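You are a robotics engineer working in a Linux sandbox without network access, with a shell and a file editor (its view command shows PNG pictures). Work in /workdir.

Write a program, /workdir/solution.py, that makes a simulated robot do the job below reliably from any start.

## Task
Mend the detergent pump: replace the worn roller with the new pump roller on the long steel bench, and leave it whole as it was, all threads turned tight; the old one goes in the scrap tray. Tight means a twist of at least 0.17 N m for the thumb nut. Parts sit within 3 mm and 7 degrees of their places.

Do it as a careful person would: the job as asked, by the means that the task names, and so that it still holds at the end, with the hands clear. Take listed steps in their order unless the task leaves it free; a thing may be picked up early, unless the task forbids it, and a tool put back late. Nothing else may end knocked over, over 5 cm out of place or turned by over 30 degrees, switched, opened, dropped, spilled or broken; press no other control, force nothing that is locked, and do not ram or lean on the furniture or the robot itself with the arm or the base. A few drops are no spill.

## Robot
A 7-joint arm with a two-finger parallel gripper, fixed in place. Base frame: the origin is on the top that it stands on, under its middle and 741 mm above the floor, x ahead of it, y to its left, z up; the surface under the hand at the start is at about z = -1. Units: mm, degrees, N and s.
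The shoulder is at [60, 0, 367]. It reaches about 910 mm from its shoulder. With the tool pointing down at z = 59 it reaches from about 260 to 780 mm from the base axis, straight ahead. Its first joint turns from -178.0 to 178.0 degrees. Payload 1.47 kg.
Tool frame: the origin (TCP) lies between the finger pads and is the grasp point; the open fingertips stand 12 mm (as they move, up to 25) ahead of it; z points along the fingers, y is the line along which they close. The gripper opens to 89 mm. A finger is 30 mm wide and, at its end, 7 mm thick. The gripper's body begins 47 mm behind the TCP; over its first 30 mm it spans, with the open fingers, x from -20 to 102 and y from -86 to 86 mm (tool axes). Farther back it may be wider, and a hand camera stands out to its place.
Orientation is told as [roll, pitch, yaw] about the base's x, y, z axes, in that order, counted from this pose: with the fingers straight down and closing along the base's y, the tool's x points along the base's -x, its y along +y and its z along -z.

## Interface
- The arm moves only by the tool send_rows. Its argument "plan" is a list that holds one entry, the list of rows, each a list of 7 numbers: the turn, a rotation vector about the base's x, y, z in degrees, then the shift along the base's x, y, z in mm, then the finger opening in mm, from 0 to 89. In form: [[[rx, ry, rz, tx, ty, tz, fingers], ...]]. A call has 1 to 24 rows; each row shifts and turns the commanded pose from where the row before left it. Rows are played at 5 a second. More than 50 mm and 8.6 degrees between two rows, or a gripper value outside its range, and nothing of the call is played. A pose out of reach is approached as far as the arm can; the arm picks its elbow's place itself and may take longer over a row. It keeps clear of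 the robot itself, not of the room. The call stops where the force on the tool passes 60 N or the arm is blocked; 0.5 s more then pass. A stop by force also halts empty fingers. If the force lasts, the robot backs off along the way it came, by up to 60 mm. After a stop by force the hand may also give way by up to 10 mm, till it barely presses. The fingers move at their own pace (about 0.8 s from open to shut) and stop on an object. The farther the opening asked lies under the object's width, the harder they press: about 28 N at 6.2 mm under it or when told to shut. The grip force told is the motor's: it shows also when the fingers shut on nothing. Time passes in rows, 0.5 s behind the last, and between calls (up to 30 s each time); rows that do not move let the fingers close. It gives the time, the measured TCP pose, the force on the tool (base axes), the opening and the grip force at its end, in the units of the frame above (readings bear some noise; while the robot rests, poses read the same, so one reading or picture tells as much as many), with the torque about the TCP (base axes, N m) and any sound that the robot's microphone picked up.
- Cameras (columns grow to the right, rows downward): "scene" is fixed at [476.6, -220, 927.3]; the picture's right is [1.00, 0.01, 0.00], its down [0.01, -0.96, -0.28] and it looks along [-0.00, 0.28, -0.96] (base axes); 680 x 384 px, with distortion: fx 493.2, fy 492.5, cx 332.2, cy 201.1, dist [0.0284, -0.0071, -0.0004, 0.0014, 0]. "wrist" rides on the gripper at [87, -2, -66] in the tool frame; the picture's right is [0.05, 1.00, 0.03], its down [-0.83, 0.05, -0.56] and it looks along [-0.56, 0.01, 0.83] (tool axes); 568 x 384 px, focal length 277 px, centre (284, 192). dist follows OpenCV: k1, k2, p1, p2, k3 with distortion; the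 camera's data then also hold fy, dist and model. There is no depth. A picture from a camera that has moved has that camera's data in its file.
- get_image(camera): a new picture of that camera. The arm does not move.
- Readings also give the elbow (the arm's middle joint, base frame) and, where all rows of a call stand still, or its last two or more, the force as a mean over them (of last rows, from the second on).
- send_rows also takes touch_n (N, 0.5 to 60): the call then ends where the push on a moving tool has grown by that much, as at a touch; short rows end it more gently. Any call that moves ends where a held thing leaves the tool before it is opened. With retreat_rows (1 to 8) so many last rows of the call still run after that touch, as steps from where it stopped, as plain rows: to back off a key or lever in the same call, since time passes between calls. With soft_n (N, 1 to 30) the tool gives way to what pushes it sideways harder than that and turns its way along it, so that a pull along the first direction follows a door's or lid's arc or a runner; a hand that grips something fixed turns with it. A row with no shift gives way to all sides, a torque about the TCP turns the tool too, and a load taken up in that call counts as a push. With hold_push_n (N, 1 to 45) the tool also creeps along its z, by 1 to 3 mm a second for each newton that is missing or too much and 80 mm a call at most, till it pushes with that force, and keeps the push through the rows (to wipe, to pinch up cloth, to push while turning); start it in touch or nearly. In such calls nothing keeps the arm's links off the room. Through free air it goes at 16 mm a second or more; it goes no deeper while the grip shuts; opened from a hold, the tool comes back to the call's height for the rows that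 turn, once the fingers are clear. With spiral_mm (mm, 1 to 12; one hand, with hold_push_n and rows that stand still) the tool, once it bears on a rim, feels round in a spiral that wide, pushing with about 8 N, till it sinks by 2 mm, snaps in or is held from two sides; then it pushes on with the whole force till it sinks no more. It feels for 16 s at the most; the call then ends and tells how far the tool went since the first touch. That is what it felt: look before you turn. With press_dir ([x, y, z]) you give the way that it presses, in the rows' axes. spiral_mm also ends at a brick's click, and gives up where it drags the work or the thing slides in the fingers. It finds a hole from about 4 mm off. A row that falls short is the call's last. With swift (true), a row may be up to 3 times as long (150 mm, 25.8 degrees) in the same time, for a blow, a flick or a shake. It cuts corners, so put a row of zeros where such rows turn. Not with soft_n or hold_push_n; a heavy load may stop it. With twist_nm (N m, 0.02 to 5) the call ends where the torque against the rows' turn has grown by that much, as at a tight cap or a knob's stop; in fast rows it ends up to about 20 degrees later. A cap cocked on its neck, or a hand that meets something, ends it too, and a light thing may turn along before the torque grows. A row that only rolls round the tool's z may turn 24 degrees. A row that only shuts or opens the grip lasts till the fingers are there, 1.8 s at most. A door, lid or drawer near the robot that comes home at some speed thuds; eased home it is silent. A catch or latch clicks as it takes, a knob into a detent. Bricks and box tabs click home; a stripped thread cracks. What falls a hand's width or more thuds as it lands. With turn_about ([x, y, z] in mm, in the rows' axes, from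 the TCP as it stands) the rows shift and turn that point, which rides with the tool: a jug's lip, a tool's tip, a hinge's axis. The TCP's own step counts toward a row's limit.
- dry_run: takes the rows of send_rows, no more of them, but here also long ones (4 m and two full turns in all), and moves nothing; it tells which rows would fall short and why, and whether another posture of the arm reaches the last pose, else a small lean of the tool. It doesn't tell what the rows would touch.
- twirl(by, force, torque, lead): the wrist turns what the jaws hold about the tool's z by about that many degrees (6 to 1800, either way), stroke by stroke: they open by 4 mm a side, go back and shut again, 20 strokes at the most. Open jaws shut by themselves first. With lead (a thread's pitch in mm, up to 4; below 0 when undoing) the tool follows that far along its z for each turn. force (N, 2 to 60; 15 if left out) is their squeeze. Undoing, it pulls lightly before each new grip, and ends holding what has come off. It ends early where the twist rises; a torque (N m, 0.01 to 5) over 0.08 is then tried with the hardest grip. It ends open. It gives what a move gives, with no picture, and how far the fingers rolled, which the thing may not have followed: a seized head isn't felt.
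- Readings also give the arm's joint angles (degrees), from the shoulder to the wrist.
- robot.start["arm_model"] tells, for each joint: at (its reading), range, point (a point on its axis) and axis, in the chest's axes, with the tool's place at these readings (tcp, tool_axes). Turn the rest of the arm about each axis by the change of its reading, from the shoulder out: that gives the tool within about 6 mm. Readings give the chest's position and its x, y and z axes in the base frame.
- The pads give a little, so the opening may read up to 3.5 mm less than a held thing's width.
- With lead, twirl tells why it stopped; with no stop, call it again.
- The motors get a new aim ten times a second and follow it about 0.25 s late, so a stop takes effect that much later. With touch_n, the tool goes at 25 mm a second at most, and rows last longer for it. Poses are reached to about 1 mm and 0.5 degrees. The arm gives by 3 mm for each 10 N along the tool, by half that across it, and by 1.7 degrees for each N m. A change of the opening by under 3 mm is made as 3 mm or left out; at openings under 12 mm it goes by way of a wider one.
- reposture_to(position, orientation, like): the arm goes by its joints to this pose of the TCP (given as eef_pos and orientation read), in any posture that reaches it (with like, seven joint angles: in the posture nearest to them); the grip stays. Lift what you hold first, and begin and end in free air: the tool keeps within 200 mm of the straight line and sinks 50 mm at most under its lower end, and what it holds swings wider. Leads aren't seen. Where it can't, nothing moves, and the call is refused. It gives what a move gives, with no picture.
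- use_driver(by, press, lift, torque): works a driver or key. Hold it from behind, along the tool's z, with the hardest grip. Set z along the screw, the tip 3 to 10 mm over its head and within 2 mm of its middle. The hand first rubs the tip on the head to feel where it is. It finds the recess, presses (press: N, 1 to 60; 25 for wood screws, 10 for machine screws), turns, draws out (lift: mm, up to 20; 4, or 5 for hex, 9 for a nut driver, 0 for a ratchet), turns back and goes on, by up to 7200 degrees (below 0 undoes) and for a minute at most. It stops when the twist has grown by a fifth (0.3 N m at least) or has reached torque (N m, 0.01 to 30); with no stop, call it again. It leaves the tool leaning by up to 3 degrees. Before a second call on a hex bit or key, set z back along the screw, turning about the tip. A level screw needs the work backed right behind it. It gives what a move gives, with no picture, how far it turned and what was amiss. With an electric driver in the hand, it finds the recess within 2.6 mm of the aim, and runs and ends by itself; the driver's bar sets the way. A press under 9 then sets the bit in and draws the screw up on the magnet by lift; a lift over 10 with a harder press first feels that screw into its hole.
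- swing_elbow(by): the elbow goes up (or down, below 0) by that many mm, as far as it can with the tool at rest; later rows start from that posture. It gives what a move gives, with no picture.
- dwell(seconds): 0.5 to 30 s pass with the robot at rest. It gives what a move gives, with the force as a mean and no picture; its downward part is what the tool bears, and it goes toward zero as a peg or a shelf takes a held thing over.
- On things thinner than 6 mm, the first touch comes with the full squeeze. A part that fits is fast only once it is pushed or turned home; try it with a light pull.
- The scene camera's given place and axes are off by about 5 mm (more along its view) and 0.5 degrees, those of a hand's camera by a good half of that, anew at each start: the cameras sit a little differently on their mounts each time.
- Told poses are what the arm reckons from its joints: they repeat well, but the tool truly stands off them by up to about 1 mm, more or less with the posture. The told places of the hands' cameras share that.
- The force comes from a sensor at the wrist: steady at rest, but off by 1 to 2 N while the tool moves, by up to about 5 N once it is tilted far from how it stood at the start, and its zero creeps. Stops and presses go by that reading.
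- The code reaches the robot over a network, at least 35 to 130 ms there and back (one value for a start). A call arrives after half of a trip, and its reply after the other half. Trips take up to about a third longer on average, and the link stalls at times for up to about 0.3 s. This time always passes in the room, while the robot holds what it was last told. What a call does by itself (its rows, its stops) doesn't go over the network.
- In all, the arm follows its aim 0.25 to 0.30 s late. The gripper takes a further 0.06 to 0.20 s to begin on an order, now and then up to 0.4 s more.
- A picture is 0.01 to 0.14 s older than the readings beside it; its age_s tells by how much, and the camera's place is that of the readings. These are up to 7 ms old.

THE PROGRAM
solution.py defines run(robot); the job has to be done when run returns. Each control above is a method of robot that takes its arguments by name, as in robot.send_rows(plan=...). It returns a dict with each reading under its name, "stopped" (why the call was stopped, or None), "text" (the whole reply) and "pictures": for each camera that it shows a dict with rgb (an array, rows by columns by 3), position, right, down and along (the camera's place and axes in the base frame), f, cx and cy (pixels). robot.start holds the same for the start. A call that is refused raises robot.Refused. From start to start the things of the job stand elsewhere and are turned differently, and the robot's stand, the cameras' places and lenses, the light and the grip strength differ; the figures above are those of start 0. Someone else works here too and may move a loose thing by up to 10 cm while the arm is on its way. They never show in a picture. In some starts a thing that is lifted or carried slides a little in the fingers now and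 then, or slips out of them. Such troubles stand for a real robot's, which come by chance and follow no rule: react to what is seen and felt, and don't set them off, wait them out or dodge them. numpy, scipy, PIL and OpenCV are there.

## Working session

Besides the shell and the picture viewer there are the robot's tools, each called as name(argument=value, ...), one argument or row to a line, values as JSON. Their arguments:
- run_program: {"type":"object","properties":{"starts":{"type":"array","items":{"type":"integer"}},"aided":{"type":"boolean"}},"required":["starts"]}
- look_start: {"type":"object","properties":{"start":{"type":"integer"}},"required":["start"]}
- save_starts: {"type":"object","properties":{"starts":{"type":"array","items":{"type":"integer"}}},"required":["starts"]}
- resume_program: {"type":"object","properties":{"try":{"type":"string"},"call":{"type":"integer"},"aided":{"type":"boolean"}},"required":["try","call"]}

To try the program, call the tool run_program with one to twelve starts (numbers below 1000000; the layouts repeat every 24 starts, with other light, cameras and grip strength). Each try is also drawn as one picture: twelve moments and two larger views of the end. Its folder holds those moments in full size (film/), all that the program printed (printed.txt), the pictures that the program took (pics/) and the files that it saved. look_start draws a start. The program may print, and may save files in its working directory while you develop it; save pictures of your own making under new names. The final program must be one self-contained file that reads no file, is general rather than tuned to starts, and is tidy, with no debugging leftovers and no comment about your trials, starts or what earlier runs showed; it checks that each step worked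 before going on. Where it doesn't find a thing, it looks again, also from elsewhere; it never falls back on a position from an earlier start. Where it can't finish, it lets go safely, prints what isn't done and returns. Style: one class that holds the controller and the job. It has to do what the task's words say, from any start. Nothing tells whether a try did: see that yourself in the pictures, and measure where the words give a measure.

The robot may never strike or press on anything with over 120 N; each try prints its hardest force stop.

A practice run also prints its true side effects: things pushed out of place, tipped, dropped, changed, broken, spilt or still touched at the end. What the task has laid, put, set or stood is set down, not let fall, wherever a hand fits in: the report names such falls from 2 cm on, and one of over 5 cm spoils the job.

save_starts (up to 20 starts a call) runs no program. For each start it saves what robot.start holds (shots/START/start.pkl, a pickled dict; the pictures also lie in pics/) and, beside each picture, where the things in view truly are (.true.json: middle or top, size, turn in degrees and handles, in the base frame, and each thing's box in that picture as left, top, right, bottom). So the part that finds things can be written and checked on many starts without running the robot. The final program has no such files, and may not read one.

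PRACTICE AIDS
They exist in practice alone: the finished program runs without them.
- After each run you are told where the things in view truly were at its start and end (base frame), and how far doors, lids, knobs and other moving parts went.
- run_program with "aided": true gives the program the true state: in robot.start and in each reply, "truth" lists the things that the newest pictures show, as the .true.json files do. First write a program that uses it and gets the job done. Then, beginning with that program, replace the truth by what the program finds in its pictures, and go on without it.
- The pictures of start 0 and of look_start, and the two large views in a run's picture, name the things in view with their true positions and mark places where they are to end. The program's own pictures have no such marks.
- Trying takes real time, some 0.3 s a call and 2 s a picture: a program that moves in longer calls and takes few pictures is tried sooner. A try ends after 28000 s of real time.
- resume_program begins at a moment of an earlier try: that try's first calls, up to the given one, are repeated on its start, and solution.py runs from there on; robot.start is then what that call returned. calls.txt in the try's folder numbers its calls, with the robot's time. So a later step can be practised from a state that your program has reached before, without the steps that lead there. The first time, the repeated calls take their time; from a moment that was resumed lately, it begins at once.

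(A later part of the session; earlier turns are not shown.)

```bash
cd /workdir && grep -E "^seen" runs/032_start24012/log.txt | tail -7 | cut -c1-120; grep -E "^truth" runs/032_start24012/log.txt | tail -1; echo; grep -E "^seen|^truth" runs/032_start66/log.txt | sed -n 2,8p | cut -c1-170; grep -E "^(18[3-9]|190) " runs/032_start66/trace.txt | sed -E 's/ o \[[^]]*\]//; s/ j \[[^]]*\]//' | cut -c1-170; echo; grep -E "^seen|^pose room" runs/032_start69/log.txt | tail -4; grep -E "^(65[5-9]|66[01]) " runs/032_start69/trace.txt | sed -E 's/ o \[[^]]*\]//; s/ j \[[^]]*\]//' | cut -c1-190
```

```text
seen new roller bench [547.35, 180.25, 15.79] 32.39 @630
seen new roller toppled [492.09, 81.08, 2.04] -64.63 @661
seen new roller toppled [492.07, 81.1, 2.04] -60.63 @671
seen new roller toppled [491.98, 81.02, 2.04] -61.39 @681
seen new roller toppled [492.06, 81.01, 2.04] -59.3 @691
seen new roller toppled [428.05, 131.64, 2.04] 32.61 @717
seen new roller bench [549.39, 175.91, 15.79] 32.61 @739
truth [] @685

seen thumb nut toppled [318.67, -481.45, 13.22] 0.0 @136
seen thumb nut toppled [361.97, -468.45, 5.79] 26.17 @159
seen thumb nut toppled [282.15, -493.13, 5.79] 2.21 @182
truth [] @194
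seen thumb nut toppled [361.19, -546.5, 5.79] 12.03 @201
truth [] @205
seen thumb nut toppled [360.9, -546.34, 5.79] 13.41 @214
183 t313 n4 [-2.0, 1.5, 0.1, 0.0] 36  > [283.4, -493.3, 335.1] e [0.0, -0.2, 0.1] F [-0.3, -1.4, 0.2] T -0.09 g 36.3 
184 t316 n8 [0.0, 0.0, 0.0, -270.6] 36  > [283.0, -493.3, 65.3] e [-0.4, -0.2, 0.9] F [-0.5, -0.9, 0.5] T -0.06 g 36.3 
185 t319 n4 [0.0, 0.3, 0.2, -18.9] 36 {'touch_n': 6.0} > [284.0, -492.3, 45.1] e [0.3, 0.6, -0.4] F [-0.6, -1.4, 0.6] T -0.08 g 36.3 
186 t320 n3 [0.0, -0.7, -0.8, -14.7] 36 {'touch_n': 6.0} > [282.8, -493.7, 30.6] e [-0.2, -0.0, -0.2] F [-0.3, -1.0, 0.4] T -0.06 g 36.3 
187 t322 n12 [0.0, 0.0, 0.0, -14.0] 36 {'touch_n': 3.0} > [282.6, -494.2, 20.9] e [-0.4, -0.5, 4.1] F [-0.9, -0.7, 0.8] T -0.06 g 36.3 stopped in row 10: the force on the
188 t323 n1 [0.0, 0.0, 0.0, 1.5] 36  > [282.9, -493.1, 22.1] e [-0.1, 0.6, -0.3] F [-0.7, -0.7, 0.1] T -0.05 g 36.3 
189 t325 n1 [0.0, 0.0, 0.0, 0.0] 0  > [282.9, -493.1, 22.0] e [-0.1, 0.6, -0.4] F [-0.6, -0.7, 0.2] T -0.04 g 0.0 
190 t326 n1 [0.0, 0.0, 0.0, 0.0] 36  > [282.9, -493.1, 22.0] e [-0.1, 0.6, -0.4] F [-0.7, -0.6, 0.1] T -0.04 g 36.0 

seen new roller toppled [166.83, 360.28, 8.15] -10.64 @690
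pose room -1.29 [-78.62, -82.84, 10.0] 33.3 28 @690
seen new roller toppled [166.56, 360.01, 8.15] -14.72 @706
pose room -1.29 [-79.0, -82.83, 10.0] 29.23 28 @706
655 t1110 n17 [0.0, 0.0, 0.0, -84.9] 30 {'touch_n': 8.0} > [167.0, 357.4, 146.9] e [0.6, -1.1, 76.7] F [0.6, 0.1, -1.4] T 0.04 g 29.9 
656 t1111 n19 [0.0, -0.5, 1.3, -94.7] 30 {'touch_n': 6.0} > [167.0, 357.4, 146.9] e [1.1, -2.4, 171.4] F [0.5, 0.2, -1.4] T 0.03 g 29.9 
657 t1112 n23 [0.0, -0.5, 1.3, -110.7] 30 {'touch_n': 6.0} > [167.0, 356.4, 145.7] e [1.6, -4.7, 280.9] F [0.3, 0.0, -0.8] T 0.02 g 29.9 
658 t1115 n12 [0.0, 0.0, 0.0, -14.0] 30 {'touch_n': 3.0} > [168.0, 353.4, 142.9] e [2.6, -7.7, 292.1] F [0.4, 0.1, -1.2] T 0.03 g 29.9 
659 t1116 n1 [0.0, 0.0, 0.0, 1.5] 30  > [167.7, 353.2, 144.0] e [2.3, -7.9, 291.7] F [0.3, -0.2, -1.2] T 0.02 g 29.9 
660 t1117 n1 [0.0, 0.0, 0.0, 0.0] 0  > [167.9, 353.1, 143.9] e [2.5, -8.0, 291.6] F [0.4, -0.3, -1.3] T 0.03 g 0.0 
661 t1118 n1 [0.0, 0.0, 0.0, 0.0] 30  > [167.8, 353.1, 144.7] e [2.4, -8.0, 292.4] F [0.5, -0.1, -1.1] T 0.04 g 29.9 
```

```bash
cd /workdir && md5sum solution.py /tmp/solution_029.py && wc -l solution.py dev/p*.py && diff -r /tmp/dev_029 dev | head -300
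```

```text
acc791a63871a6b6c0b3b9b167e0b31b  solution.py
acc791a63871a6b6c0b3b9b167e0b31b  /tmp/solution_029.py
  1596 solution.py
    49 dev/p0_head.py
   122 dev/p1_camera.py
   140 dev/p2_edges.py
   170 dev/p3_models.py
    69 dev/p4_find.py
    53 dev/p5_map.py
   175 dev/p6_arm.py
   113 dev/p7_pump.py
   172 dev/p8_room.py
   582 dev/p9_job.py
  3241 total
Binary files /tmp/dev_029/b.png and dev/b.png differ
diff -r /tmp/dev_029/p3_models.py dev/p3_models.py
128,130c128,133
< def make_fall(outline, height, tip, period):
<     """A way in which a part lies when it is tipped over by that angle, its outline's origin that high."""
<     return SimpleNamespace(outline=outline, height=height, tip=tip, period=period, yaw=0.0)
---
> def make_fall(outline, height, tip, period, need=60.0):
>     """A way in which a part lies when it is tipped over by that angle, its outline's origin that high.
> 
>     Turned back by need, it settles nearer to upright.
>     """
>     return SimpleNamespace(outline=outline, height=height, tip=tip, period=period, need=need, yaw=0.0)
147c150
<     falls = [make_fall(lying_outline(drums, -1, tip), height, tip, 360) for tip, height in NUT_RESTS]
---
>     falls = [make_fall(lying_outline(drums, -1, tip), height, tip, 360, 40.0) for tip, height in NUT_RESTS]
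diff -r /tmp/dev_029/p8_room.py dev/p8_room.py
159a160,164
>     def clear_spots(self):
>         for part in self.parts:
>             part.spot = None
>         self.chart()
> 
162c167
<         parts = [*self.nuts, self.retainer, self.cover]
---
>         parts = [part for part in (*self.nuts, self.retainer, self.cover) if part.where == "pump"]
164,165c169
<             for part in parts:
<                 part.spot = None
---
>             self.clear_spots()
diff -r /tmp/dev_029/p9_job.py dev/p9_job.py
248,250c248,252
<         with suppress(RuntimeError):
<             return self.best_pose(middle, pinch_point(LEAN_BACK), part.yaw, leans=[LEAN_BACK],
<                                   turns=range(0, 360, period), least=0)[2:]
---
>         for lean in (LEAN_BACK, -16, -8, 0):
>             if LEAN_OUT - lean >= part.fall.need:
>                 with suppress(RuntimeError):
>                     return self.best_pose(middle, pinch_point(lean), part.yaw, leans=[lean],
>                                           turns=range(0, 360, period), least=0)[2:]
252a255,271
>     def plan_release(self, part):
>         """Where to put a pinched part: turned towards upright, or else so that the next grip can do that."""
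>         (spots, costs), outward, point = self.free_spots(part), azimuth(self.origin), pinch_point(self.lean)
>         costs = 0.3 * (costs - np.minimum(self.room_at(spots + 10 * UP), 80))
>         flip, hand = wrap(part.yaw - self.heading, part.fall.period or 30), {"least": 5, "opening": self.gape(part)}
>         if abs(flip) < 5 and LEAN_OUT - self.lean > part.fall.need - 1:
>             return self.best_pose(spots, point, outward, costs, leans=[LEAN_OUT], turns=range(-60, 61, 15), **hand)
>         for margin in (20, 6):
>             for later in outward + np.array([0, 45, -45, 90, -90]):
>                 places = spots - 10 * UP - tool_axes(later, LEAN_BACK) @ pinch_point(LEAN_BACK)
>                 apt = reaches(places, later, LEAN_BACK, -10) & (self.clearance(places, later, LEAN_BACK) > margin)
>                 if apt.any():
>                     with suppress(RuntimeError):
>                         return self.best_pose(spots[apt], point, later - flip, costs[apt], leans=[self.lean],
>                                               turns=[0], **hand)
>         raise RuntimeError(f"there is no room to stand the {part.name} up")
> 
255,256c274,275
<         part.where, part.spot, self.jaws = "lost", None, self.gape(part)
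<         self.chart()
---
>         part.where, self.jaws = "lost", self.gape(part)
>         self.clear_spots()
270,281c289,291
<         (spots, costs), outward, point = self.free_spots(part), azimuth(self.origin), pinch_point(self.lean)
<         costs = 0.3 * (costs - np.minimum(self.room_at(spots + 10 * UP), 80))
<         if self.lean < LEAN_BACK + 3:
<             lean, turns = LEAN_OUT, range(-60, 61, 15)
<         else:
<             flip = wrap(part.yaw - self.heading, part.fall.period or 30)
<             lean, turns, later = self.lean, [-0.6 * flip], (outward + 0.4 * flip, LEAN_BACK)
<             places = spots - 10 * UP - tool_axes(*later) @ pinch_point(LEAN_BACK)
<             costs += 30 * ~reaches(places, *later, -10) - 1.5 * np.minimum(self.clearance(places, *later), 25)
<         _, top, heading, _ = self.best_pose(spots, point, outward, costs, leans=[lean], turns=turns, least=5,
<                                             opening=self.gape(part))
<         self.travel(top + 42 * UP - tool_axes(heading, lean) @ point, heading, lean)
---
>         _, top, heading, lean = self.plan_release(part)
>         log('release', top, wrap(heading - azimuth(top)), lean)
>         self.travel(top + 42 * UP - tool_axes(heading, lean) @ pinch_point(self.lean), heading, lean)
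466a477,478
>             if part.spot is None:
>                 self.share_bench()
diff -r /tmp/dev_029/test_drop.py dev/test_drop.py
19a20
>     free = j.cover.spot[0][:2].copy()
21c22
<     for part, count in ((j.nuts[0], 5), (j.new, 4)):
---
>     for part, count in ((j.nuts[0], 5), (j.new, 3)):
26c27
<             home = np.append(j.cover.spot[0][:2], home[2]); j.cover.spot = None
---
>             home = np.append(free, home[2]); j.cover.spot = None
```

```bash
cd /workdir && cat dev/p0_head.py dev/p6_arm.py dev/p8_room.py
```

```text
"""Replaces the worn roller of the detergent pump.

The pump is opened (thumb nuts, cover, retainer), the worn roller goes to the scrap tray, the
new one onto its pin, and the pump is closed and tightened. Parts are found by fitting their
outlines to the hand camera's pictures. Units: mm, degrees, N, N m.
"""
from contextlib import suppress
from types import SimpleNamespace

import cv2
import numpy as np
from scipy import ndimage
from scipy.spatial.transform import Rotation as Rot

UP = np.array([0.0, 0.0, 1.0])
FINGERS_DOWN = np.diag([-1.0, 1.0, -1.0])
LIGHT, BLUE, FAINT = 0, 1, 2

# The pump at its nominal size, from the bench under its rotor; x runs through the studs.
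BASE_LOW, BASE_HIGH = (-74.6, -63.0, -10.0), (74.6, 55.4, 43.0)
NOZZLE_X, NOZZLE_Y, NOZZLE_RADIUS, NOZZLE_TOP = 52.0, -71.0, 8.0, 27.0
WELL_RADIUS, WELL_TOP = 39.6, 53.3
STUD_X, STUD_TOP, PITCH, THREAD = 59.6, 100.5, 1.0, 5.8
POST_RADIUS, POST_TOP = 7.6, 88.8
PIN_CIRCLE, PIN_ANGLES, PIN_TOP = 23.1, (90.0, 210.0, 330.0), 75.5
ROLLER_TOP, ROLLER_RADIUS, ROLLER_HEIGHT, ROLLER_BORE = 69.1, 9.6, 23.0, 3.15
HUB_TOP, HUB_RADIUS, HUB_HEIGHT, RETAINER_HEIGHT, EYE_RADIUS, EYE_BORE = 85.6, 7.5, 12.55, 16.5, 7.1, 3.45
KNOB_TOP, KNOB_RADIUS, KNOB_HEIGHT = 110.1, 9.5, 16.0
COVER_RADIUS, COVER_HEIGHT, EAR_RADIUS, EAR_BORE = 47.4, 67.8, 10.7, 3.85
NUT_TOP, NUT_RADIUS, NUT_HEAD, NUT_HEIGHT, NUT_BORE, NUT_COLLAR = 113.3, 12.3, 12.9, 19.5, 3.3, 8.0
NUT_RESTS = (90.0, NUT_RADIUS), (58.0, 13.8)
TRAY_HALF, TRAY_HEIGHT, TRAY_FLOOR = (40.0, 45.0), 28.0, 4.0

# The arm: the wrist lies inward of the TCP and behind it, and keeps within a span of the shoulder.
SHOULDER = np.array([60.0, 0.0, 367.0])
WRIST_INWARD, WRIST_BEHIND, WRIST_FOLDED, WRIST_SPAN = 76.0, 247.0, 170.0, 628.0
NEAREST, WIDEST_SWING, WRIST_RANGE = 270.0, 97.0, 145.0

BENCH_GUESS = -5.0                      # the bench's height until it is measured
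HIGH, SURVEY_HEIGHT = 335.0, 400.0      # heights of the TCP for crossing the bench and for mapping it
LEANS = (*range(0, 33, 4), -8, -16)     # leans of the tool for a grasp, the preferred first
LEAN_BACK, LEAN_OUT = -25.0, 45.0       # leans at which a toppled part is taken and set down
CELL, BARE = 3.0, -100.0                # the map's cell size, and its height for an empty cell
LEVELS = np.arange(-10.0, 300.0, 10.0)  # heights over the bench at which the room is charted
SEEN = 0.65                             # the share of an outline that has to show in a search
PRESS = 3.8                             # how far the hand bears down on a nut to keep the pump still
TIGHT = 0.26                            # 0.17 N m and a margin for the sensor's noise
TRIES = 4                               # attempts at each step



class PumpRepair:
    """The arm's controller and the job."""

    def __init__(self, robot):
        self.robot = robot
        self.reading = robot.start
        self.aim, self.aim_axes = self.position, self.axes
        self.jaws = float(robot.start["opening"])
        self.fix, self.tare = np.zeros(6), np.zeros(3)
        self.origin, self.yaw, self.scale = None, 0.0, 1.0
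        self.grid = self.relief = self.room = self.tray = self.held = None
        self.first_views = []
        self.offset, self.tilt, self.twist = np.zeros(3), 0.0, 0.0
        self.nuts, self.cover, self.retainer = [make_nut(STUD_X), make_nut(-STUD_X)], make_cover(), make_retainer()
        self.worn, self.new = make_roller("worn roller", "brown"), make_roller("new roller", "white")
        self.new.where = "lost"
        self.parts = [self.cover, self.retainer, *self.nuts, self.worn, self.new]

    # ------------------------------------------------------------ readings and motion

    @property
    def position(self):
        return np.array(self.reading["eef_pos"], float)

    @property
    def axes(self):
        return Rot.from_euler("xyz", self.reading["orientation"], degrees=True).as_matrix() @ FINGERS_DOWN

    @property
    def heading(self):
        return bearing(self.aim_axes[:, 1]) + 90

    @property
    def lean(self):
        return float(np.degrees(np.arcsin(self.aim_axes[2, 0])))

    def easy_heading(self, place):
        """The heading at which the last joint would be in the middle of its range there."""
        return self.heading + self.reading["joint angles"][6] + wrap(azimuth(place) - azimuth(self.position))

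    def turn_to(self, place, heading):
        """The turn to that heading which keeps the last joint within its range."""
        easy = self.easy_heading(place)
        return easy + wrap(heading - easy) - self.heading

    def play(self, rows, **options):
        """Plays rows of (turn, shift, opening) and tells why they were stopped, if they were."""
        rows = np.array(rows, float)
        rows[:, :6] = np.diff(np.round(np.cumsum(rows[:, :6], 0), 1), axis=0, prepend=0)
        for part in np.array_split(rows, (len(rows) + 23) // 24):
            self.reading = self.robot.send_rows(plan=[part.tolist()], **options)
            self.jaws = float(part[-1, 6])
            travel = part[:, 3:6].sum(0)
            trace(self, part, options)
            if self.reading["stopped"] or "hold_push_n" in options:
                if "touch_n" in options and not part[:, :3].any():
                    self.aim = self.aim + unit(travel) * (unit(travel) @ (self.position - self.aim))
                else:
                    self.aim, self.aim_axes = self.position, self.axes
                return self.reading["stopped"]
            self.aim = self.aim + travel
            for turn in part[:, :3]:
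                self.aim_axes = rotation(turn) @ self.aim_axes
        return None

    def rest(self, count=1, opening=None):
        return [[0, 0, 0, 0, 0, 0, self.jaws if opening is None else opening]] * count

    def line(self, shift, step):
        count = max(1, int(np.ceil(np.linalg.norm(shift) / step)))
        return [[0, 0, 0, *(np.asarray(shift) / count), self.jaws]] * count

    def roll(self, angle, rise=0.0, step=23.5):
        """Rows that roll the tool about its own axis, anticlockwise from above."""
        count = max(1, int(np.ceil(abs(angle) / step)))
        back = -self.aim_axes[:, 2]
        return [[*(back * angle / count), *(back * rise / count), self.jaws]] * count

    def go(self, place=None, heading=None, lean=None, step=35.0):
        """Moves through free air in a straight line, and once more if that ends off the mark."""
        place = self.aim if place is None else np.array(place, float)
        heading = self.heading if heading is None else heading
        goal = tool_axes(heading, self.lean if lean is None else lean)
        for _ in range(2):
            turn, shift = self.turn_to(place, heading), place - self.aim
            tip = Rot.from_matrix((rz(turn) @ self.aim_axes).T @ goal).as_rotvec(degrees=True)
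            count = 1 + int(max(np.linalg.norm(shift) / step, np.hypot(turn, np.linalg.norm(tip)) / 8.0))
            stages = [rz(turn * t) @ self.aim_axes @ rotation(tip * t) for t in np.linspace(0, 1, count + 1)]
            stopped = self.play([[*Rot.from_matrix(b @ a.T).as_rotvec(degrees=True), *(shift / count), self.jaws]
                                 for a, b in zip(stages, stages[1:])])
            if stopped:
                raise RuntimeError(f"a move was {stopped}")
            if np.linalg.norm(self.position - place) > 2.5:
                self.play(self.rest(2))
            if np.linalg.norm(self.position - place) <= 2.5:
                return
            self.aim, self.aim_axes = self.position, self.axes
        if np.linalg.norm(self.position - place) > 6:
            raise RuntimeError("the arm did not get where it should")

    def rise(self, height, step=35.0):
        if self.aim[2] < height - 1:
            self.go([*self.aim[:2], height], step=step)

    def raise_elbow(self):
        """Brings the arm back into an upright plane if its elbow has swung aside."""
        _, shoulder, swivel, elbow, _, wrist, roll = self.reading["joint angles"]
        if abs(swivel) > 40:
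            self.reading = self.robot.reposture_to(
                position=self.reading["eef_pos"], orientation=self.reading["orientation"],
                like=[azimuth(self.position), shoulder, 0.0, elbow, 0.0, wrist, roll])
            self.aim, self.aim_axes = self.position, self.axes
            trace(self, None, None)
            log('REPOSTURE', swivel, self.reading["joint angles"])

    def fly(self, place, heading, height=HIGH):
        """Goes round the base above everything on the bench, as near to the place as is easy."""
        goal = within_reach(np.array([*place[:2], height]))
        if self.aim[2] < HIGH - 1:
            above = np.array([*self.aim[:2], HIGH])
            self.go(above if reaches(above, self.heading, self.lean) else within_reach(above))
        self.raise_elbow()
        start, swing = azimuth(self.aim), azimuth(goal) - azimuth(self.aim)
        radii = apart(self.aim, SHOULDER), apart(goal, SHOULDER)
        legs = int(abs(swing) // 35) + 1 + (abs(start) > WIDEST_SWING + 1)
        for leg in range(1, legs):
            radius = np.interp(leg, (0, legs), radii)
            self.go(SHOULDER + rz(start + swing * leg / legs) @ [radius, 0, height - SHOULDER[2]],
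                    self.heading + swing / legs, step=48.0)
        self.go(goal, heading, 0.0, step=48.0)

    def approach(self, point, target, heights, touch=6.0):
        """Brings a point of the tool down over a target in legs that each undo the last one's error."""
        for height in heights:
            shift = target + height * UP - (self.position + self.axes @ point)
            if self.play(self.line(shift, 5.0), touch_n=touch):
                raise RuntimeError("something is in the way")
        self.tare = self.reading["wrist_force"]

    def lower(self, depth, touch=3.0, step=1.2):
        """Goes down until something bears the tool; true if it does."""
        return bool(self.play(self.line(-depth * UP, step), touch_n=touch))

    def tug(self, height):
        """Pulls up lightly; true if something holds the tool back."""
        for _ in range(3):
            start = self.position[2]
            if not self.play(self.line(height * UP, 0.7), touch_n=3.0):
                break
            if self.position[2] < start + 0.5:
                return True
        return False

    def feel_in(self):
        """Presses down and feels round for a hole, then gives way to whatever force is left."""
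        self.play(self.rest(2), hold_push_n=6.0, spiral_mm=4.0, press_dir=[0, 0, -1])
        for _ in range(4):
            force = np.subtract(self.reading["wrist_force"], self.tare)
            if np.linalg.norm(force) > 2.5:
                self.play(self.line(0.5 * force, 3.0))
                self.aim = self.position

    def look(self):
        self.play(self.rest())
        reply = self.robot.get_image(camera="wrist")
        trace(self, None, None)
        log_truth(self, reply)
        fingers = self.position + finger_blocks(self.reading["opening"]) @ self.axes.T
        return hide(make_view(reply["pictures"]["wrist"], self.fix), fingers)

    def overview(self):
        trace(self, None, None)
        return make_view(self.robot.get_image(camera="scene")["pictures"]["scene"])

    # ------------------------------------------------------------ room to move

    def pump_cells(self, margin):
        x, y, _ = np.moveaxis((self.grid - self.origin) @ rz(self.yaw) / self.scale, 2, 0)
        return (np.abs(x) < BASE_HIGH[0] + margin) & (y < BASE_HIGH[1] + margin) & (y > BASE_LOW[1] - 2 * margin)

    def floor_under(self, place):
        """The height over the bench at which a small thing would come to rest there."""
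        x, y, _ = (place - self.origin) @ rz(self.yaw) / self.scale
        if self.cover.where == "pump" and np.hypot(x, y) < COVER_RADIUS:
            return (KNOB_TOP - KNOB_HEIGHT) * self.scale
        if abs(x) < BASE_HIGH[0] and BASE_LOW[1] < y < BASE_HIGH[1]:
            return BASE_HIGH[2] * self.scale
        if self.tray is not None and np.all(np.abs((place - self.tray[0]) @ rz(self.tray[1]))[:2] < TRAY_HALF):
            return TRAY_FLOOR
        return 0.0

    def cells_near(self, place, radius):
        return np.linalg.norm(self.grid[..., :2] - place[:2], axis=2) < radius

    def map_bench(self, views):
        self.grid = ground_grid(self.origin, 420, CELL, self.origin[2])
        self.relief = relief([corrected(view, self.fix) for view in views], self.grid)
        self.relief[self.pump_cells(12)] = BARE
        self.chart()

    def chart(self, without=()):
        """Works out, for each level, how far each cell is from whatever reaches that high."""
        heights = self.relief.copy()

        def stamp(cells, height):
            heights[cells] = np.maximum(heights[cells], height)

        stamp(self.pump_cells(0), BASE_HIGH[2] * self.scale)
        for x in (NOZZLE_X, -NOZZLE_X):
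            stamp(self.cells_near(self.on_pump([x, NOZZLE_Y, 0]), NOZZLE_RADIUS), NOZZLE_TOP)
        for x, radius, top in ((0, COVER_RADIUS, KNOB_TOP - KNOB_HEIGHT), (0, KNOB_RADIUS, KNOB_TOP),
                               (STUD_X, NUT_RADIUS, NUT_TOP), (-STUD_X, NUT_RADIUS, NUT_TOP)):
            if self.cover.where != "pump":
                top = STUD_TOP if x else HUB_TOP
            stamp(self.cells_near(self.on_pump([x, 0, 0]), radius * self.scale), top * self.scale)
        if self.tray is not None:
            across = np.abs((self.grid - self.tray[0]) @ rz(self.tray[1]))[..., :2]
            heights[np.all(across - 10 < TRAY_HALF, 2) & (heights < 80) & ~self.pump_cells(0)] = BARE
            stamp(np.all(across < TRAY_HALF, 2) & np.any(across + 5 > TRAY_HALF, 2), TRAY_HEIGHT)
        for part in self.parts:
            if (part.where == "bench" or part.spot is not None) and not any(part is other for other in without):
                place, yaw = (part.top, part.yaw) if part.where == "bench" else part.spot
                for x, y, radius in part.discs:
                    stamp(self.cells_near(place + rz(yaw) @ [x, y, 0], radius), place[2] - self.origin[2])
        self.room = []
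        for level in LEVELS:
            taken = ndimage.binary_fill_holes(heights >= level) if level > 45 else heights >= level
            taken[0, 0] = True
            self.room.append(CELL * (ndimage.distance_transform_edt(~taken) - ndimage.distance_transform_edt(taken)))
        self.room = np.minimum.accumulate(np.array(self.room)[::-1])[::-1]
        self.heights = heights

    def room_at(self, points):
        """How far each point is, sideways, from whatever reaches up to it."""
        level = np.clip((points[..., 2] - self.origin[2] - 4 - LEVELS[0]) // 10, 0, len(LEVELS) - 1).astype(int)
        cell = np.clip(np.round((points[..., :2] - self.grid[0, 0, :2]) / CELL), 0, len(self.grid) - 1).astype(int)
        return self.room[level, cell[..., 1], cell[..., 0]]

    def clearance(self, places, heading, lean=0.0, load=None, opening=None):
        """The room left round the hand, the wrist and a carried part, for each place of the TCP."""
        places, axes = np.atleast_2d(places), tool_axes(heading, lean)
        discs = hand_discs(self.jaws if opening is None else opening)
        sag = np.interp(lean, (LEAN_BACK, min(LEANS), max(LEANS), LEAN_OUT), (0.4, 0.0, 0.0, 0.6))
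        discs[:, :3] = discs[:, :3] @ axes.T - sag * np.outer(discs[:, 3], UP)
        load = self.held if load is None else load
        if load:
            yaw = heading + (self.twist if load is self.held else 0)
            foot = axes @ self.grip_point(load) - load.height * self.scale * UP
            discs = np.vstack([discs, [(*(foot + rz(yaw) @ [x, y, 0]), r) for x, y, r in load.discs]])
        inward = unit((SHOULDER - places) * [1, 1, 0])[:, None]
        wrist = (wrist_places(places, heading, lean) - places)[:, None] + inward * [[-6], [84]] - np.outer([52, 17], UP)
        points = places[:, None] + np.concatenate([np.tile(discs[:, :3], (len(places), 1, 1)), wrist], 1)
        return np.min(self.room_at(points) - [*discs[:, 3], 58, 58], 1)

    def best_pose(self, tops, point, liked, costs=0.0, shunned=(), leans=LEANS, turns=range(-180, 180, 10),
                  least=-np.inf, **hand):
        """The roomiest way to bring a point of the tool to one of these places: room, place, heading, lean.

        The tool leans no more than it has to for its reach, or to get by something.
        """
        tops, poses = np.atleast_2d(tops), []
        easy = np.array([self.easy_heading(top) for top in tops])
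        for heading in liked + np.array(turns):
            enough = np.full(len(tops), 35.0)
            for lean in leans:
                places = tops - tool_axes(heading, lean) @ point
                room = np.minimum(self.clearance(places, heading, lean, **hand), enough)
                usable = (np.abs(wrap(heading - easy)) < WRIST_RANGE) & reaches(places, heading, lean) & (room > least)
                if usable.any():
                    merit = np.minimum(room, 12) + 0.3 * room - costs - 1e3 * ~usable
                    merit -= 0.03 * abs(wrap(heading - liked)) + 0.25 * abs(lean)
                    merit -= sum(12 for other in shunned if abs(wrap(heading - other, 180)) < 25)
                    best = merit.argmax()
                    poses.append((merit[best], room[best], tops[best], heading, lean))
                    enough[usable] = 2.0
        if not poses:
            raise RuntimeError("the hand cannot get to a place")
        _, *pose = max(poses, key=lambda pose: pose[0])
        log('pose room', pose[0], rz(-self.yaw) @ (pose[1] - self.origin), wrap(pose[2] - self.yaw), pose[3])
        return pose

    def free_arc(self, place):
        """The widest range of headings through which the hand can turn there."""
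        headings = self.easy_heading(place) + np.arange(-129, 130, 6)
        room = np.array([self.clearance(place + 35 * UP, heading)[0] for heading in headings])
        runs = ndimage.label(room >= min(12, np.percentile(room, 50)))[0]
        arc = headings[runs == np.bincount(runs)[1:].argmax() + 1]
        log('arc', arc[-1] - arc[0], room.min())
        return arc[0], arc[-1]

    def travel(self, place, heading, lean=0.0):
        """Goes to a pose by the lowest way that is clear: up, across and down, by feel where it is tight."""
        place = np.array(place, float)
        if abs(self.reading["joint angles"][2]) > 50 and abs(self.lean) < 5:
            self.fly(self.aim, self.heading)
        turn, tip, stages = self.turn_to(place, heading), lean - self.lean, np.linspace(0, 1, 25)
        for height in np.arange(max(self.aim[2], place[2]), HIGH + 80, 8.0):
            way = [np.append(self.aim[:2] + t * (place - self.aim)[:2], height) for t in stages]
            if height > HIGH or all(self.clearance(point, self.heading + t * turn, self.lean + t * tip) > 8
                                    for point, t in zip(way, stages)):
                break
        if height > self.aim[2] + 1:
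            self.go(way[0] if reaches(way[0], self.heading, self.lean, 10) else within_reach(way[0]))
        self.go(way[-1] if reaches(way[-1], heading, lean, 10) else within_reach(way[-1]), heading, lean)
        if np.linalg.norm(place - self.aim) < 1:
            return
        if self.clearance(place, heading, lean)[0] > 3:
            self.go(place)
        elif self.play(self.line(place - self.aim, 5.0), touch_n=8.0):
            raise RuntimeError("something is in the way")

    def free_spots(self, part):
        """Places on the bench for a part's top, and their costs: near the pump and away from other parts is best."""
        self.chart([part])
        tops = ground_grid(self.origin, 240, 8.0, self.origin[2] + part.height * self.scale).reshape(-1, 3)
        tops = tops[[apart(top, self.origin) < 240 and apart(within_reach(top), top) < 0.1 for top in tops]]
        costs = 0.1 * np.linalg.norm((tops - self.origin)[:, :2], axis=1)
        for other in self.parts:
            if other.where == "bench":
                gap = np.linalg.norm((tops - other.top)[:, :2], axis=1) - max(*part.discs[:, 2], *other.discs[:, 2])
                costs += 0.3 * np.maximum(60 - gap, 0)
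        return tops, costs

    def reserve(self, part):
        """Picks a free spot of the bench where a part can wait, and tells the room there."""
        tops, costs = self.free_spots(part)
        tilt, twist = (self.tilt, self.twist) if part is self.held else (0.0, 0.0)
        room, top, heading, _ = self.best_pose(tops, self.grip_point(part), self.yaw - twist * bool(part.period), costs,
                                               leans=[tilt], load=part, opening=self.gape(part))
        part.spot = top, heading + twist
        return room

    def clear_spots(self):
        for part in self.parts:
            part.spot = None
        self.chart()

    def share_bench(self):
        """Reserves spots for all that comes off the pump: small parts first, unless that leaves too little room."""
        parts = [part for part in (*self.nuts, self.retainer, self.cover) if part.where == "pump"]
        for order in (parts, parts[::-1]):
            self.clear_spots()
            if min(self.reserve(part) for part in order) > 8:
                break
        self.chart()
```

```bash
cd /workdir && sed -n 1,330p dev/p9_job.py
```

```text
    # ------------------------------------------------------------ finding loose things

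    def see_tray(self, views, centre):
        """Searches the pictures for the scrap tray, at a place and round it."""
        def scene(x):
            top = np.append(x[:2], self.origin[2] + TRAY_HEIGHT)
            return [(view, placed(tray_outline, view, top, rz(x[2]), x[3])) for view in views[::-3]]

        for place in [*colour_spots(views, "red", np.append(centre[:2], self.origin[2] + 20), 330, 42)[:2], centre]:
            fits = [fit(scene, [*place[:2], yaw, 1], [8, 8, 15, 0.02], (9, 6, 3, 2)) for yaw in range(0, 180, 30)]
            x, shares = max(fits, key=lambda found: sum(found[1]))
            log('tray', x, np.array(shares))
            if agreed(shares) > 0.6:
                self.tray = np.append(x[:2], self.origin[2] + TRAY_FLOOR), x[2]
                self.chart()
                return True
        return False

    def fit_part(self, part, views, top, spans):
        """Fits a part near a place: how well the pictures bear it out, its top and its yaw."""
        def scene(x):
            return [(view, placed(part.outline, view, x[:3], rz(x[3]), self.scale)) for view in views]

        spread = [5, 5, 1e-3, max(part.period / 40, 1e-3)]
        turns = part.period * np.arange(-0.5, 0.5, 1 / 24) if part.period else [0]
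        x, shares = max((fit(scene, [*top, part.yaw + turn], spread, spans) for turn in turns),
                        key=lambda found: sum(found[1]))
        return agreed(shares), x[:3], x[3]

    def occupied(self, part, place):
        """Whether some other part is known to be there."""
        tops = [other.top if other.where == "bench" else self.on_pump(other.seat) for other in self.parts
                if other is not part and (other.where == "bench" or other.where == "pump" and other.seat is not None)]
        pins = [pin_place(angle, ROLLER_TOP) for angle in PIN_ANGLES]
        tops += [self.on_pump(pin) for pin in pins if part.seat is None or apart(pin, part.seat) > 1]
        return any(np.linalg.norm(top - place) < 12 for top in tops)

    def match_part(self, part, views, foot):
        """The pose of the part that best explains what is seen over a place: share, top, yaw and that pose.

        What looks like a toppled part but showed there before the work began is something else.
        """
        found = [(*self.fit_part(pose, views, foot + pose.height * self.scale * UP, (5, 3, 2)), pose)
                 for pose in (part, *part.falls)]
        share, top, _, pose = best = max(found, key=lambda trial: trial[0])
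        if pose is not part and share > SEEN and self.first_views:
            if self.fit_part(pose, self.first_views, top, (3, 2))[0] > 0.35:
                return found[0]
        log('see', part.name, foot, [round(float(f[0]), 2) for f in found])
        return best

    def see_part(self, part, views, centre, half):
        """Searches the pictures for a part that stands or lies on the bench or on the pump."""
        best = (0.0,)
        for level in (0.0, BASE_HIGH[2], KNOB_TOP - KNOB_HEIGHT)[:3 if part.falls else 1]:
            middle = np.append(centre[:2], self.origin[2] + (level + part.height) * self.scale)
            for spot in colour_spots(views, part.colour, middle, half, part.radius)[:12]:
                floor = self.floor_under(spot)
                if best[0] < 0.8 and abs(floor - level) < 10 and not self.occupied(part, spot):
                    trial = self.match_part(part, views, np.append(spot[:2], self.origin[2] + floor))
                    best = max(best, trial, key=lambda found: found[0])
        if best[0] < SEEN:
            return False
        self.note_seen(part, *best[1:])
        log('seen', part.name, part.where, part.top, part.yaw)
        self.relief[self.cells_near(part.top, part.radius + 12) & (self.relief < 60)] = BARE
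        self.chart()
        return True

    @staticmethod
    def note_seen(part, top, yaw, pose):
        part.where, part.top, part.yaw, part.fall = "bench" if pose is part else "toppled", top, yaw, pose

    def search(self, seen, centre, name):
        """Looks round a place from above, from ever more sides, until seen(views) holds."""
        views = []
        for turn, distance in ((0, -30), (70, 0), (-70, 0), (-130, 120), (-50, 150), (50, 150), (130, 120)):
            heading = azimuth(centre) + turn
            self.fly(centre + rz(heading) @ [distance, 0, 0], heading)
            views.append(self.look())
            if (len(views) > 1 and seen(views[-2:])) or (len(views) > 2 and seen(views[-4:])):
                return
        raise RuntimeError(f"the {name} was not found")

    def on_seat(self, part):
        """Looks whether a part is on its seat."""
        view = self.over_seat(part)
        home = self.on_pump(part.seat + part.proud * UP)
        share, top, yaw = self.fit_part(part, [view], home, (5, 3, 2))
        log('in place', part.name, share, top - home, yaw - self.yaw)
        askew = wrap(yaw - self.yaw, part.period) if part.period else 0.0
        return share > 0.5 and apart(top, home) < 2.5 and abs(askew) <= 5

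    def locate(self, part):
        """Finds a part that is lost, on its seat if it was last near it, and stands it up if it has toppled."""
        for _ in range(6):
            if part.where == "toppled":
                self.turn_up(part)
            if part.where != "lost":
                return
            centre, part.top = self.origin if part.top is None else part.top, None
            if apart(centre, self.on_pump(part.seat)) < 12 and self.on_seat(part):
                part.where = "pump"
            else:
                self.search(lambda views: self.see_part(part, views, centre, 280), centre, part.name)
        raise RuntimeError(f"the {part.name} could not be stood up")

    def find_worn_seat(self):
        """Tells the worn roller from the white ones by its colour."""
        for heading in (0, -50, 50):
            self.travel(self.on_pump(rz(heading) @ [-35, 0, NUT_TOP + 35]), self.yaw + heading)
            view = self.look()
            if not self.follow_pump(view):
                self.find_pump()
                continue
            seats = [pin_place(angle, ROLLER_TOP) for angle in PIN_ANGLES]
            rings = [rim(self.on_pump(seat), 6.8, LIGHT, 0)[:, :3] for seat in seats]
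            blues = np.array([np.median(sample(view["rgb"], project(view, ring))[:, 2]) for ring in rings])
            if blues.min() < 0.6 * np.median(blues):
                self.worn.seat = self.new.seat = seats[blues.argmin()]
                return
        raise RuntimeError("no roller looks worn")

    # ------------------------------------------------------------ taking a part

    def grip_point(self, part):
        """Where a gripped part's top lies in the tool frame."""
        return np.array([0.0, 0.0, fingertip(2 * part.radius) - part.depth * self.scale])

    def gape(self, part):
        return 2 * part.radius * self.scale + 11

    def holds(self, part, leeway=4.0):
        return abs(self.reading["opening"] - 2 * part.radius * self.scale) < leeway

    def held_top(self):
        return self.position + self.axes @ self.offset

    def grip(self, part, leeway=4.0):
        self.play(self.rest(1, 0.0))
        if not self.holds(part, leeway):
            part.where = "lost"
            self.play(self.rest(1, self.gape(part)))
            raise RuntimeError(f"the fingers did not close on the {part.name}")

    def over_seat(self, part, heading=None):
        """Hovers over a part's seat, clear of the studs, and looks where the pump is."""
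        hang = part.height * self.scale + self.offset[2] + 18 if self.held else 37
        for _ in range(2):
            above = self.on_pump([*part.seat[:2], max(STUD_TOP, part.seat[2] + part.proud)]) + hang * UP
            self.travel(above, self.yaw if heading is None else heading, self.tilt if self.held else 0.0)
            view = self.look()
            if self.follow_pump(view):
                return view
            self.find_pump()
            self.chart()
        raise RuntimeError("the pump could not be made out")

    def plan_grasp(self, part):
        """The heading and lean at which to take a part off the bench; the cover is moved if it is in the way."""
        def pose(*without):
            self.chart([part, *without])
            return self.best_pose(part.top, self.grip_point(part), part.yaw if part.period else self.yaw,
                                  shunned=part.tried, least=-15, opening=self.gape(part))

        room, _, *grasp = pose()
        if room < 0 and self.cover.where == "bench" and pose(self.cover)[0] > room + 3:
            self.take(self.cover)
            self.park(self.cover)
            room, _, *grasp = pose()
        self.chart([part])
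        return grasp

    def over_part(self, part):
        """Hovers over a part on the bench, turned so that the hand has room; true if it stands there."""
        heading, lean = self.plan_grasp(part)
        part.tried.append(heading)
        self.jaws = self.gape(part) + 16
        hovers = part.top - tool_axes(heading, lean) @ self.grip_point(part) + np.outer(np.arange(26, 110, 8), UP)
        self.travel(hovers[np.minimum(self.clearance(hovers, heading, lean), 4).argmax()], heading, lean)
        view, poses = self.look(), [part] + [fall for fall in part.falls if fall.tip == 180]
        share, *seen = max(((*self.fit_part(pose, [view], part.top, (9, 5, 3, 2)), pose) for pose in poses),
                           key=lambda found: found[0])
        log('over', part.name, share, seen[0] - part.top, seen[1] - part.yaw)
        part.where = "lost"
        if share > 0.5:
            self.note_seen(part, *seen)
        return part.where == "bench"

    def close_in(self, part):
        """Brings the open fingers round a part."""
        for _ in range(3):
            self.locate(part)
            if part.where == "pump":
                self.jaws = self.gape(part) + 16
                self.over_seat(part)
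                part.top, part.yaw = self.on_pump(part.seat + part.proud * UP), self.yaw
            elif not self.over_part(part):
                continue
            self.play(self.rest(1, self.gape(part)))
            self.approach(self.grip_point(part), part.top, (17, 5, 0))
            return
        raise RuntimeError(f"the {part.name} could not be made out")

    def note_grip(self, part):
        self.held, part.where, part.proud, part.spot, part.tried = part, "hand", 0.0, None, []
        self.offset = self.axes.T @ (part.top - self.position) * [1, 0, 1]
        self.tilt, self.twist = self.lean, part.yaw - self.heading
        self.chart()
        self.check_grip(self.look())

    def check_grip(self, view):
        """Sees how the held part sits in the fingers, where it may have slid; true if that is clear."""
        def scene(x):
            axes = self.axes @ tool_axes(0, x[3]).T @ rz(x[4])
            return [(view, placed(self.held.outline, view, self.position + self.axes @ x[:3], axes, self.scale))]

        if not self.holds(self.held):
            raise RuntimeError(f"the {self.held.name} is no longer held")
        guess = np.array([*self.offset, self.tilt, self.twist])
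        spread = np.array([2, 1, 1e-3, 1e-3, 3 if self.held.period else 1e-3])
        x, (share,) = fit(scene, guess, spread, (5, 3, 2))
        slid, (other,) = max((fit(scene, guess + [0, 0, drop, tilt, 0], spread + [2, 0, 4, 6, 0], (10, 6, 3, 2))
                              for drop in (0, 3, 6, 9, -3) for tilt in (0, -8, 8, -18, 18)), key=lambda found: found[1])
        log('grip', self.held.name, guess[:4], share, x - guess, other, slid - guess)
        shifted = share <= 0.5 or slid[2] > guess[2] + 0.8 or np.abs(slid - guess)[3:].max() > 4
        if shifted and other > share + (0.02 if abs(x[0] - guess[0]) > 1.5 else 0.15):
            x, share = slid, other
            log('SLID')
        if share > 0.5:
            self.offset, self.tilt, self.twist = x[:3], x[3], x[4]
        return share > 0.5

    def take(self, part):
        self.close_in(part)
        self.grip(part)
        lift = part.entry + 5 if part.where == "pump" else 10
        self.note_grip(part)
        if self.play(self.line(lift * UP, 2.5), touch_n=30.0):
            raise RuntimeError(f"the {part.name} did not come up")

    # ------------------------------------------------------------ standing a toppled part up

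    def plan_pinch(self, part, middle):
        """The heading and lean for a toppled part: leaning back over its top if there is room for that."""
        period = part.fall.period or 30
        for lean in (LEAN_BACK, -16, -8, 0):
            if LEAN_OUT - lean >= part.fall.need:
                with suppress(RuntimeError):
                    return self.best_pose(middle, pinch_point(lean), part.yaw, leans=[lean],
                                          turns=range(0, 360, period), least=0)[2:]
        return self.best_pose(middle, pinch_point(0), part.yaw, turns=range(0, 360, min(period, 90)), least=-8)[2:]

    def plan_release(self, part):
        """Where to put a pinched part: turned towards upright, or else so that the next grip can do that."""
        (spots, costs), outward, point = self.free_spots(part), azimuth(self.origin), pinch_point(self.lean)
        costs = 0.3 * (costs - np.minimum(self.room_at(spots + 10 * UP), 80))
        flip, hand = wrap(part.yaw - self.heading, part.fall.period or 30), {"least": 5, "opening": self.gape(part)}
        if abs(flip) < 5 and LEAN_OUT - self.lean > part.fall.need - 1:
            return self.best_pose(spots, point, outward, costs, leans=[LEAN_OUT], turns=range(-60, 61, 15), **hand)
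        for margin in (20, 6):
            for later in outward + np.array([0, 45, -45, 90, -90]):
                places = spots - 10 * UP - tool_axes(later, LEAN_BACK) @ pinch_point(LEAN_BACK)
                apt = reaches(places, later, LEAN_BACK, -10) & (self.clearance(places, later, LEAN_BACK) > margin)
                if apt.any():
                    with suppress(RuntimeError):
                        return self.best_pose(spots[apt], point, later - flip, costs[apt], leans=[self.lean],
                                              turns=[0], **hand)
        raise RuntimeError(f"there is no room to stand the {part.name} up")

    def pinch(self, part):
        """Picks a toppled part up, with the fingertips just off the floor."""
        part.where, self.jaws = "lost", self.gape(part)
        self.clear_spots()
        middle = part.top + (10 - part.fall.height * self.scale) * UP
        heading, lean = self.plan_pinch(part, middle)
        log('turn up', part.fall.tip, wrap(heading - azimuth(middle)), lean)
        self.travel(middle + 42 * UP - tool_axes(heading, lean) @ pinch_point(lean), heading, lean)
        self.approach(pinch_point(lean), middle, (24, 8))
        self.lower(14)
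        self.play(self.line(1.5 * UP, 2.0))
        self.grip(part, 9.0)
        self.rise(self.aim[2] + 45)

    def turn_up(self, part):
        """Turns a toppled part towards upright by leaning the hand out, or first moves it where that can be done."""
        self.pinch(part)
        _, top, heading, lean = self.plan_release(part)
        log('release', top, wrap(heading - azimuth(top)), lean)
        self.travel(top + 42 * UP - tool_axes(heading, lean) @ pinch_point(self.lean), heading, lean)
        if not (self.lower(34, step=4.6) or self.lower(28)):
            raise RuntimeError(f"the {part.name} found nothing to stand on")
        part.top = top
        self.play(self.line(1.5 * UP, 2.0) + self.rest(3, self.gape(part)))
        self.go(self.aim + 45 * UP, step=12.0)
        self.travel(self.aim, heading)

    # ------------------------------------------------------------ putting a part

    def height_over(self, top):
        """How high over that place the held part's top is."""
        if self.held_top()[2] > top[2] + 1.0 or not self.holds(self.held):
            self.check_grip(self.look())
        log('seat', self.held.name, self.held_top() - top)
        return self.held_top()[2] - top[2]

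    def note_release(self, where):
        part, self.held = self.held, None
        part.where, part.top, part.yaw, part.spot = where, self.held_top(), self.heading + self.twist, None
        self.play(self.rest(1, self.gape(part)))
        self.chart()

    def let_go(self, where):
        self.note_release(where)
        self.go(self.aim + 32 * UP, step=12.0)

    def set_down(self, top, heading, lean):
        """Lowers the held part until it bears on something; tells how high over that place its top is then."""
        self.travel(top + 42 * UP - tool_axes(heading, lean) @ self.offset, heading, lean)
        if not (self.lower(32, step=4.6) or self.lower(22)):
            raise RuntimeError(f"the {self.held.name} found nothing to stand on")
        return self.height_over(top)

    def park(self, part):
        self.reserve(part)
        top, yaw = part.spot
        if self.set_down(top, yaw - self.twist, self.tilt) > 3.5 and self.check_grip(self.look()):
            if abs(self.tilt - self.lean) < 3:
                self.relief[self.cells_near(top, 20)] = 30
```

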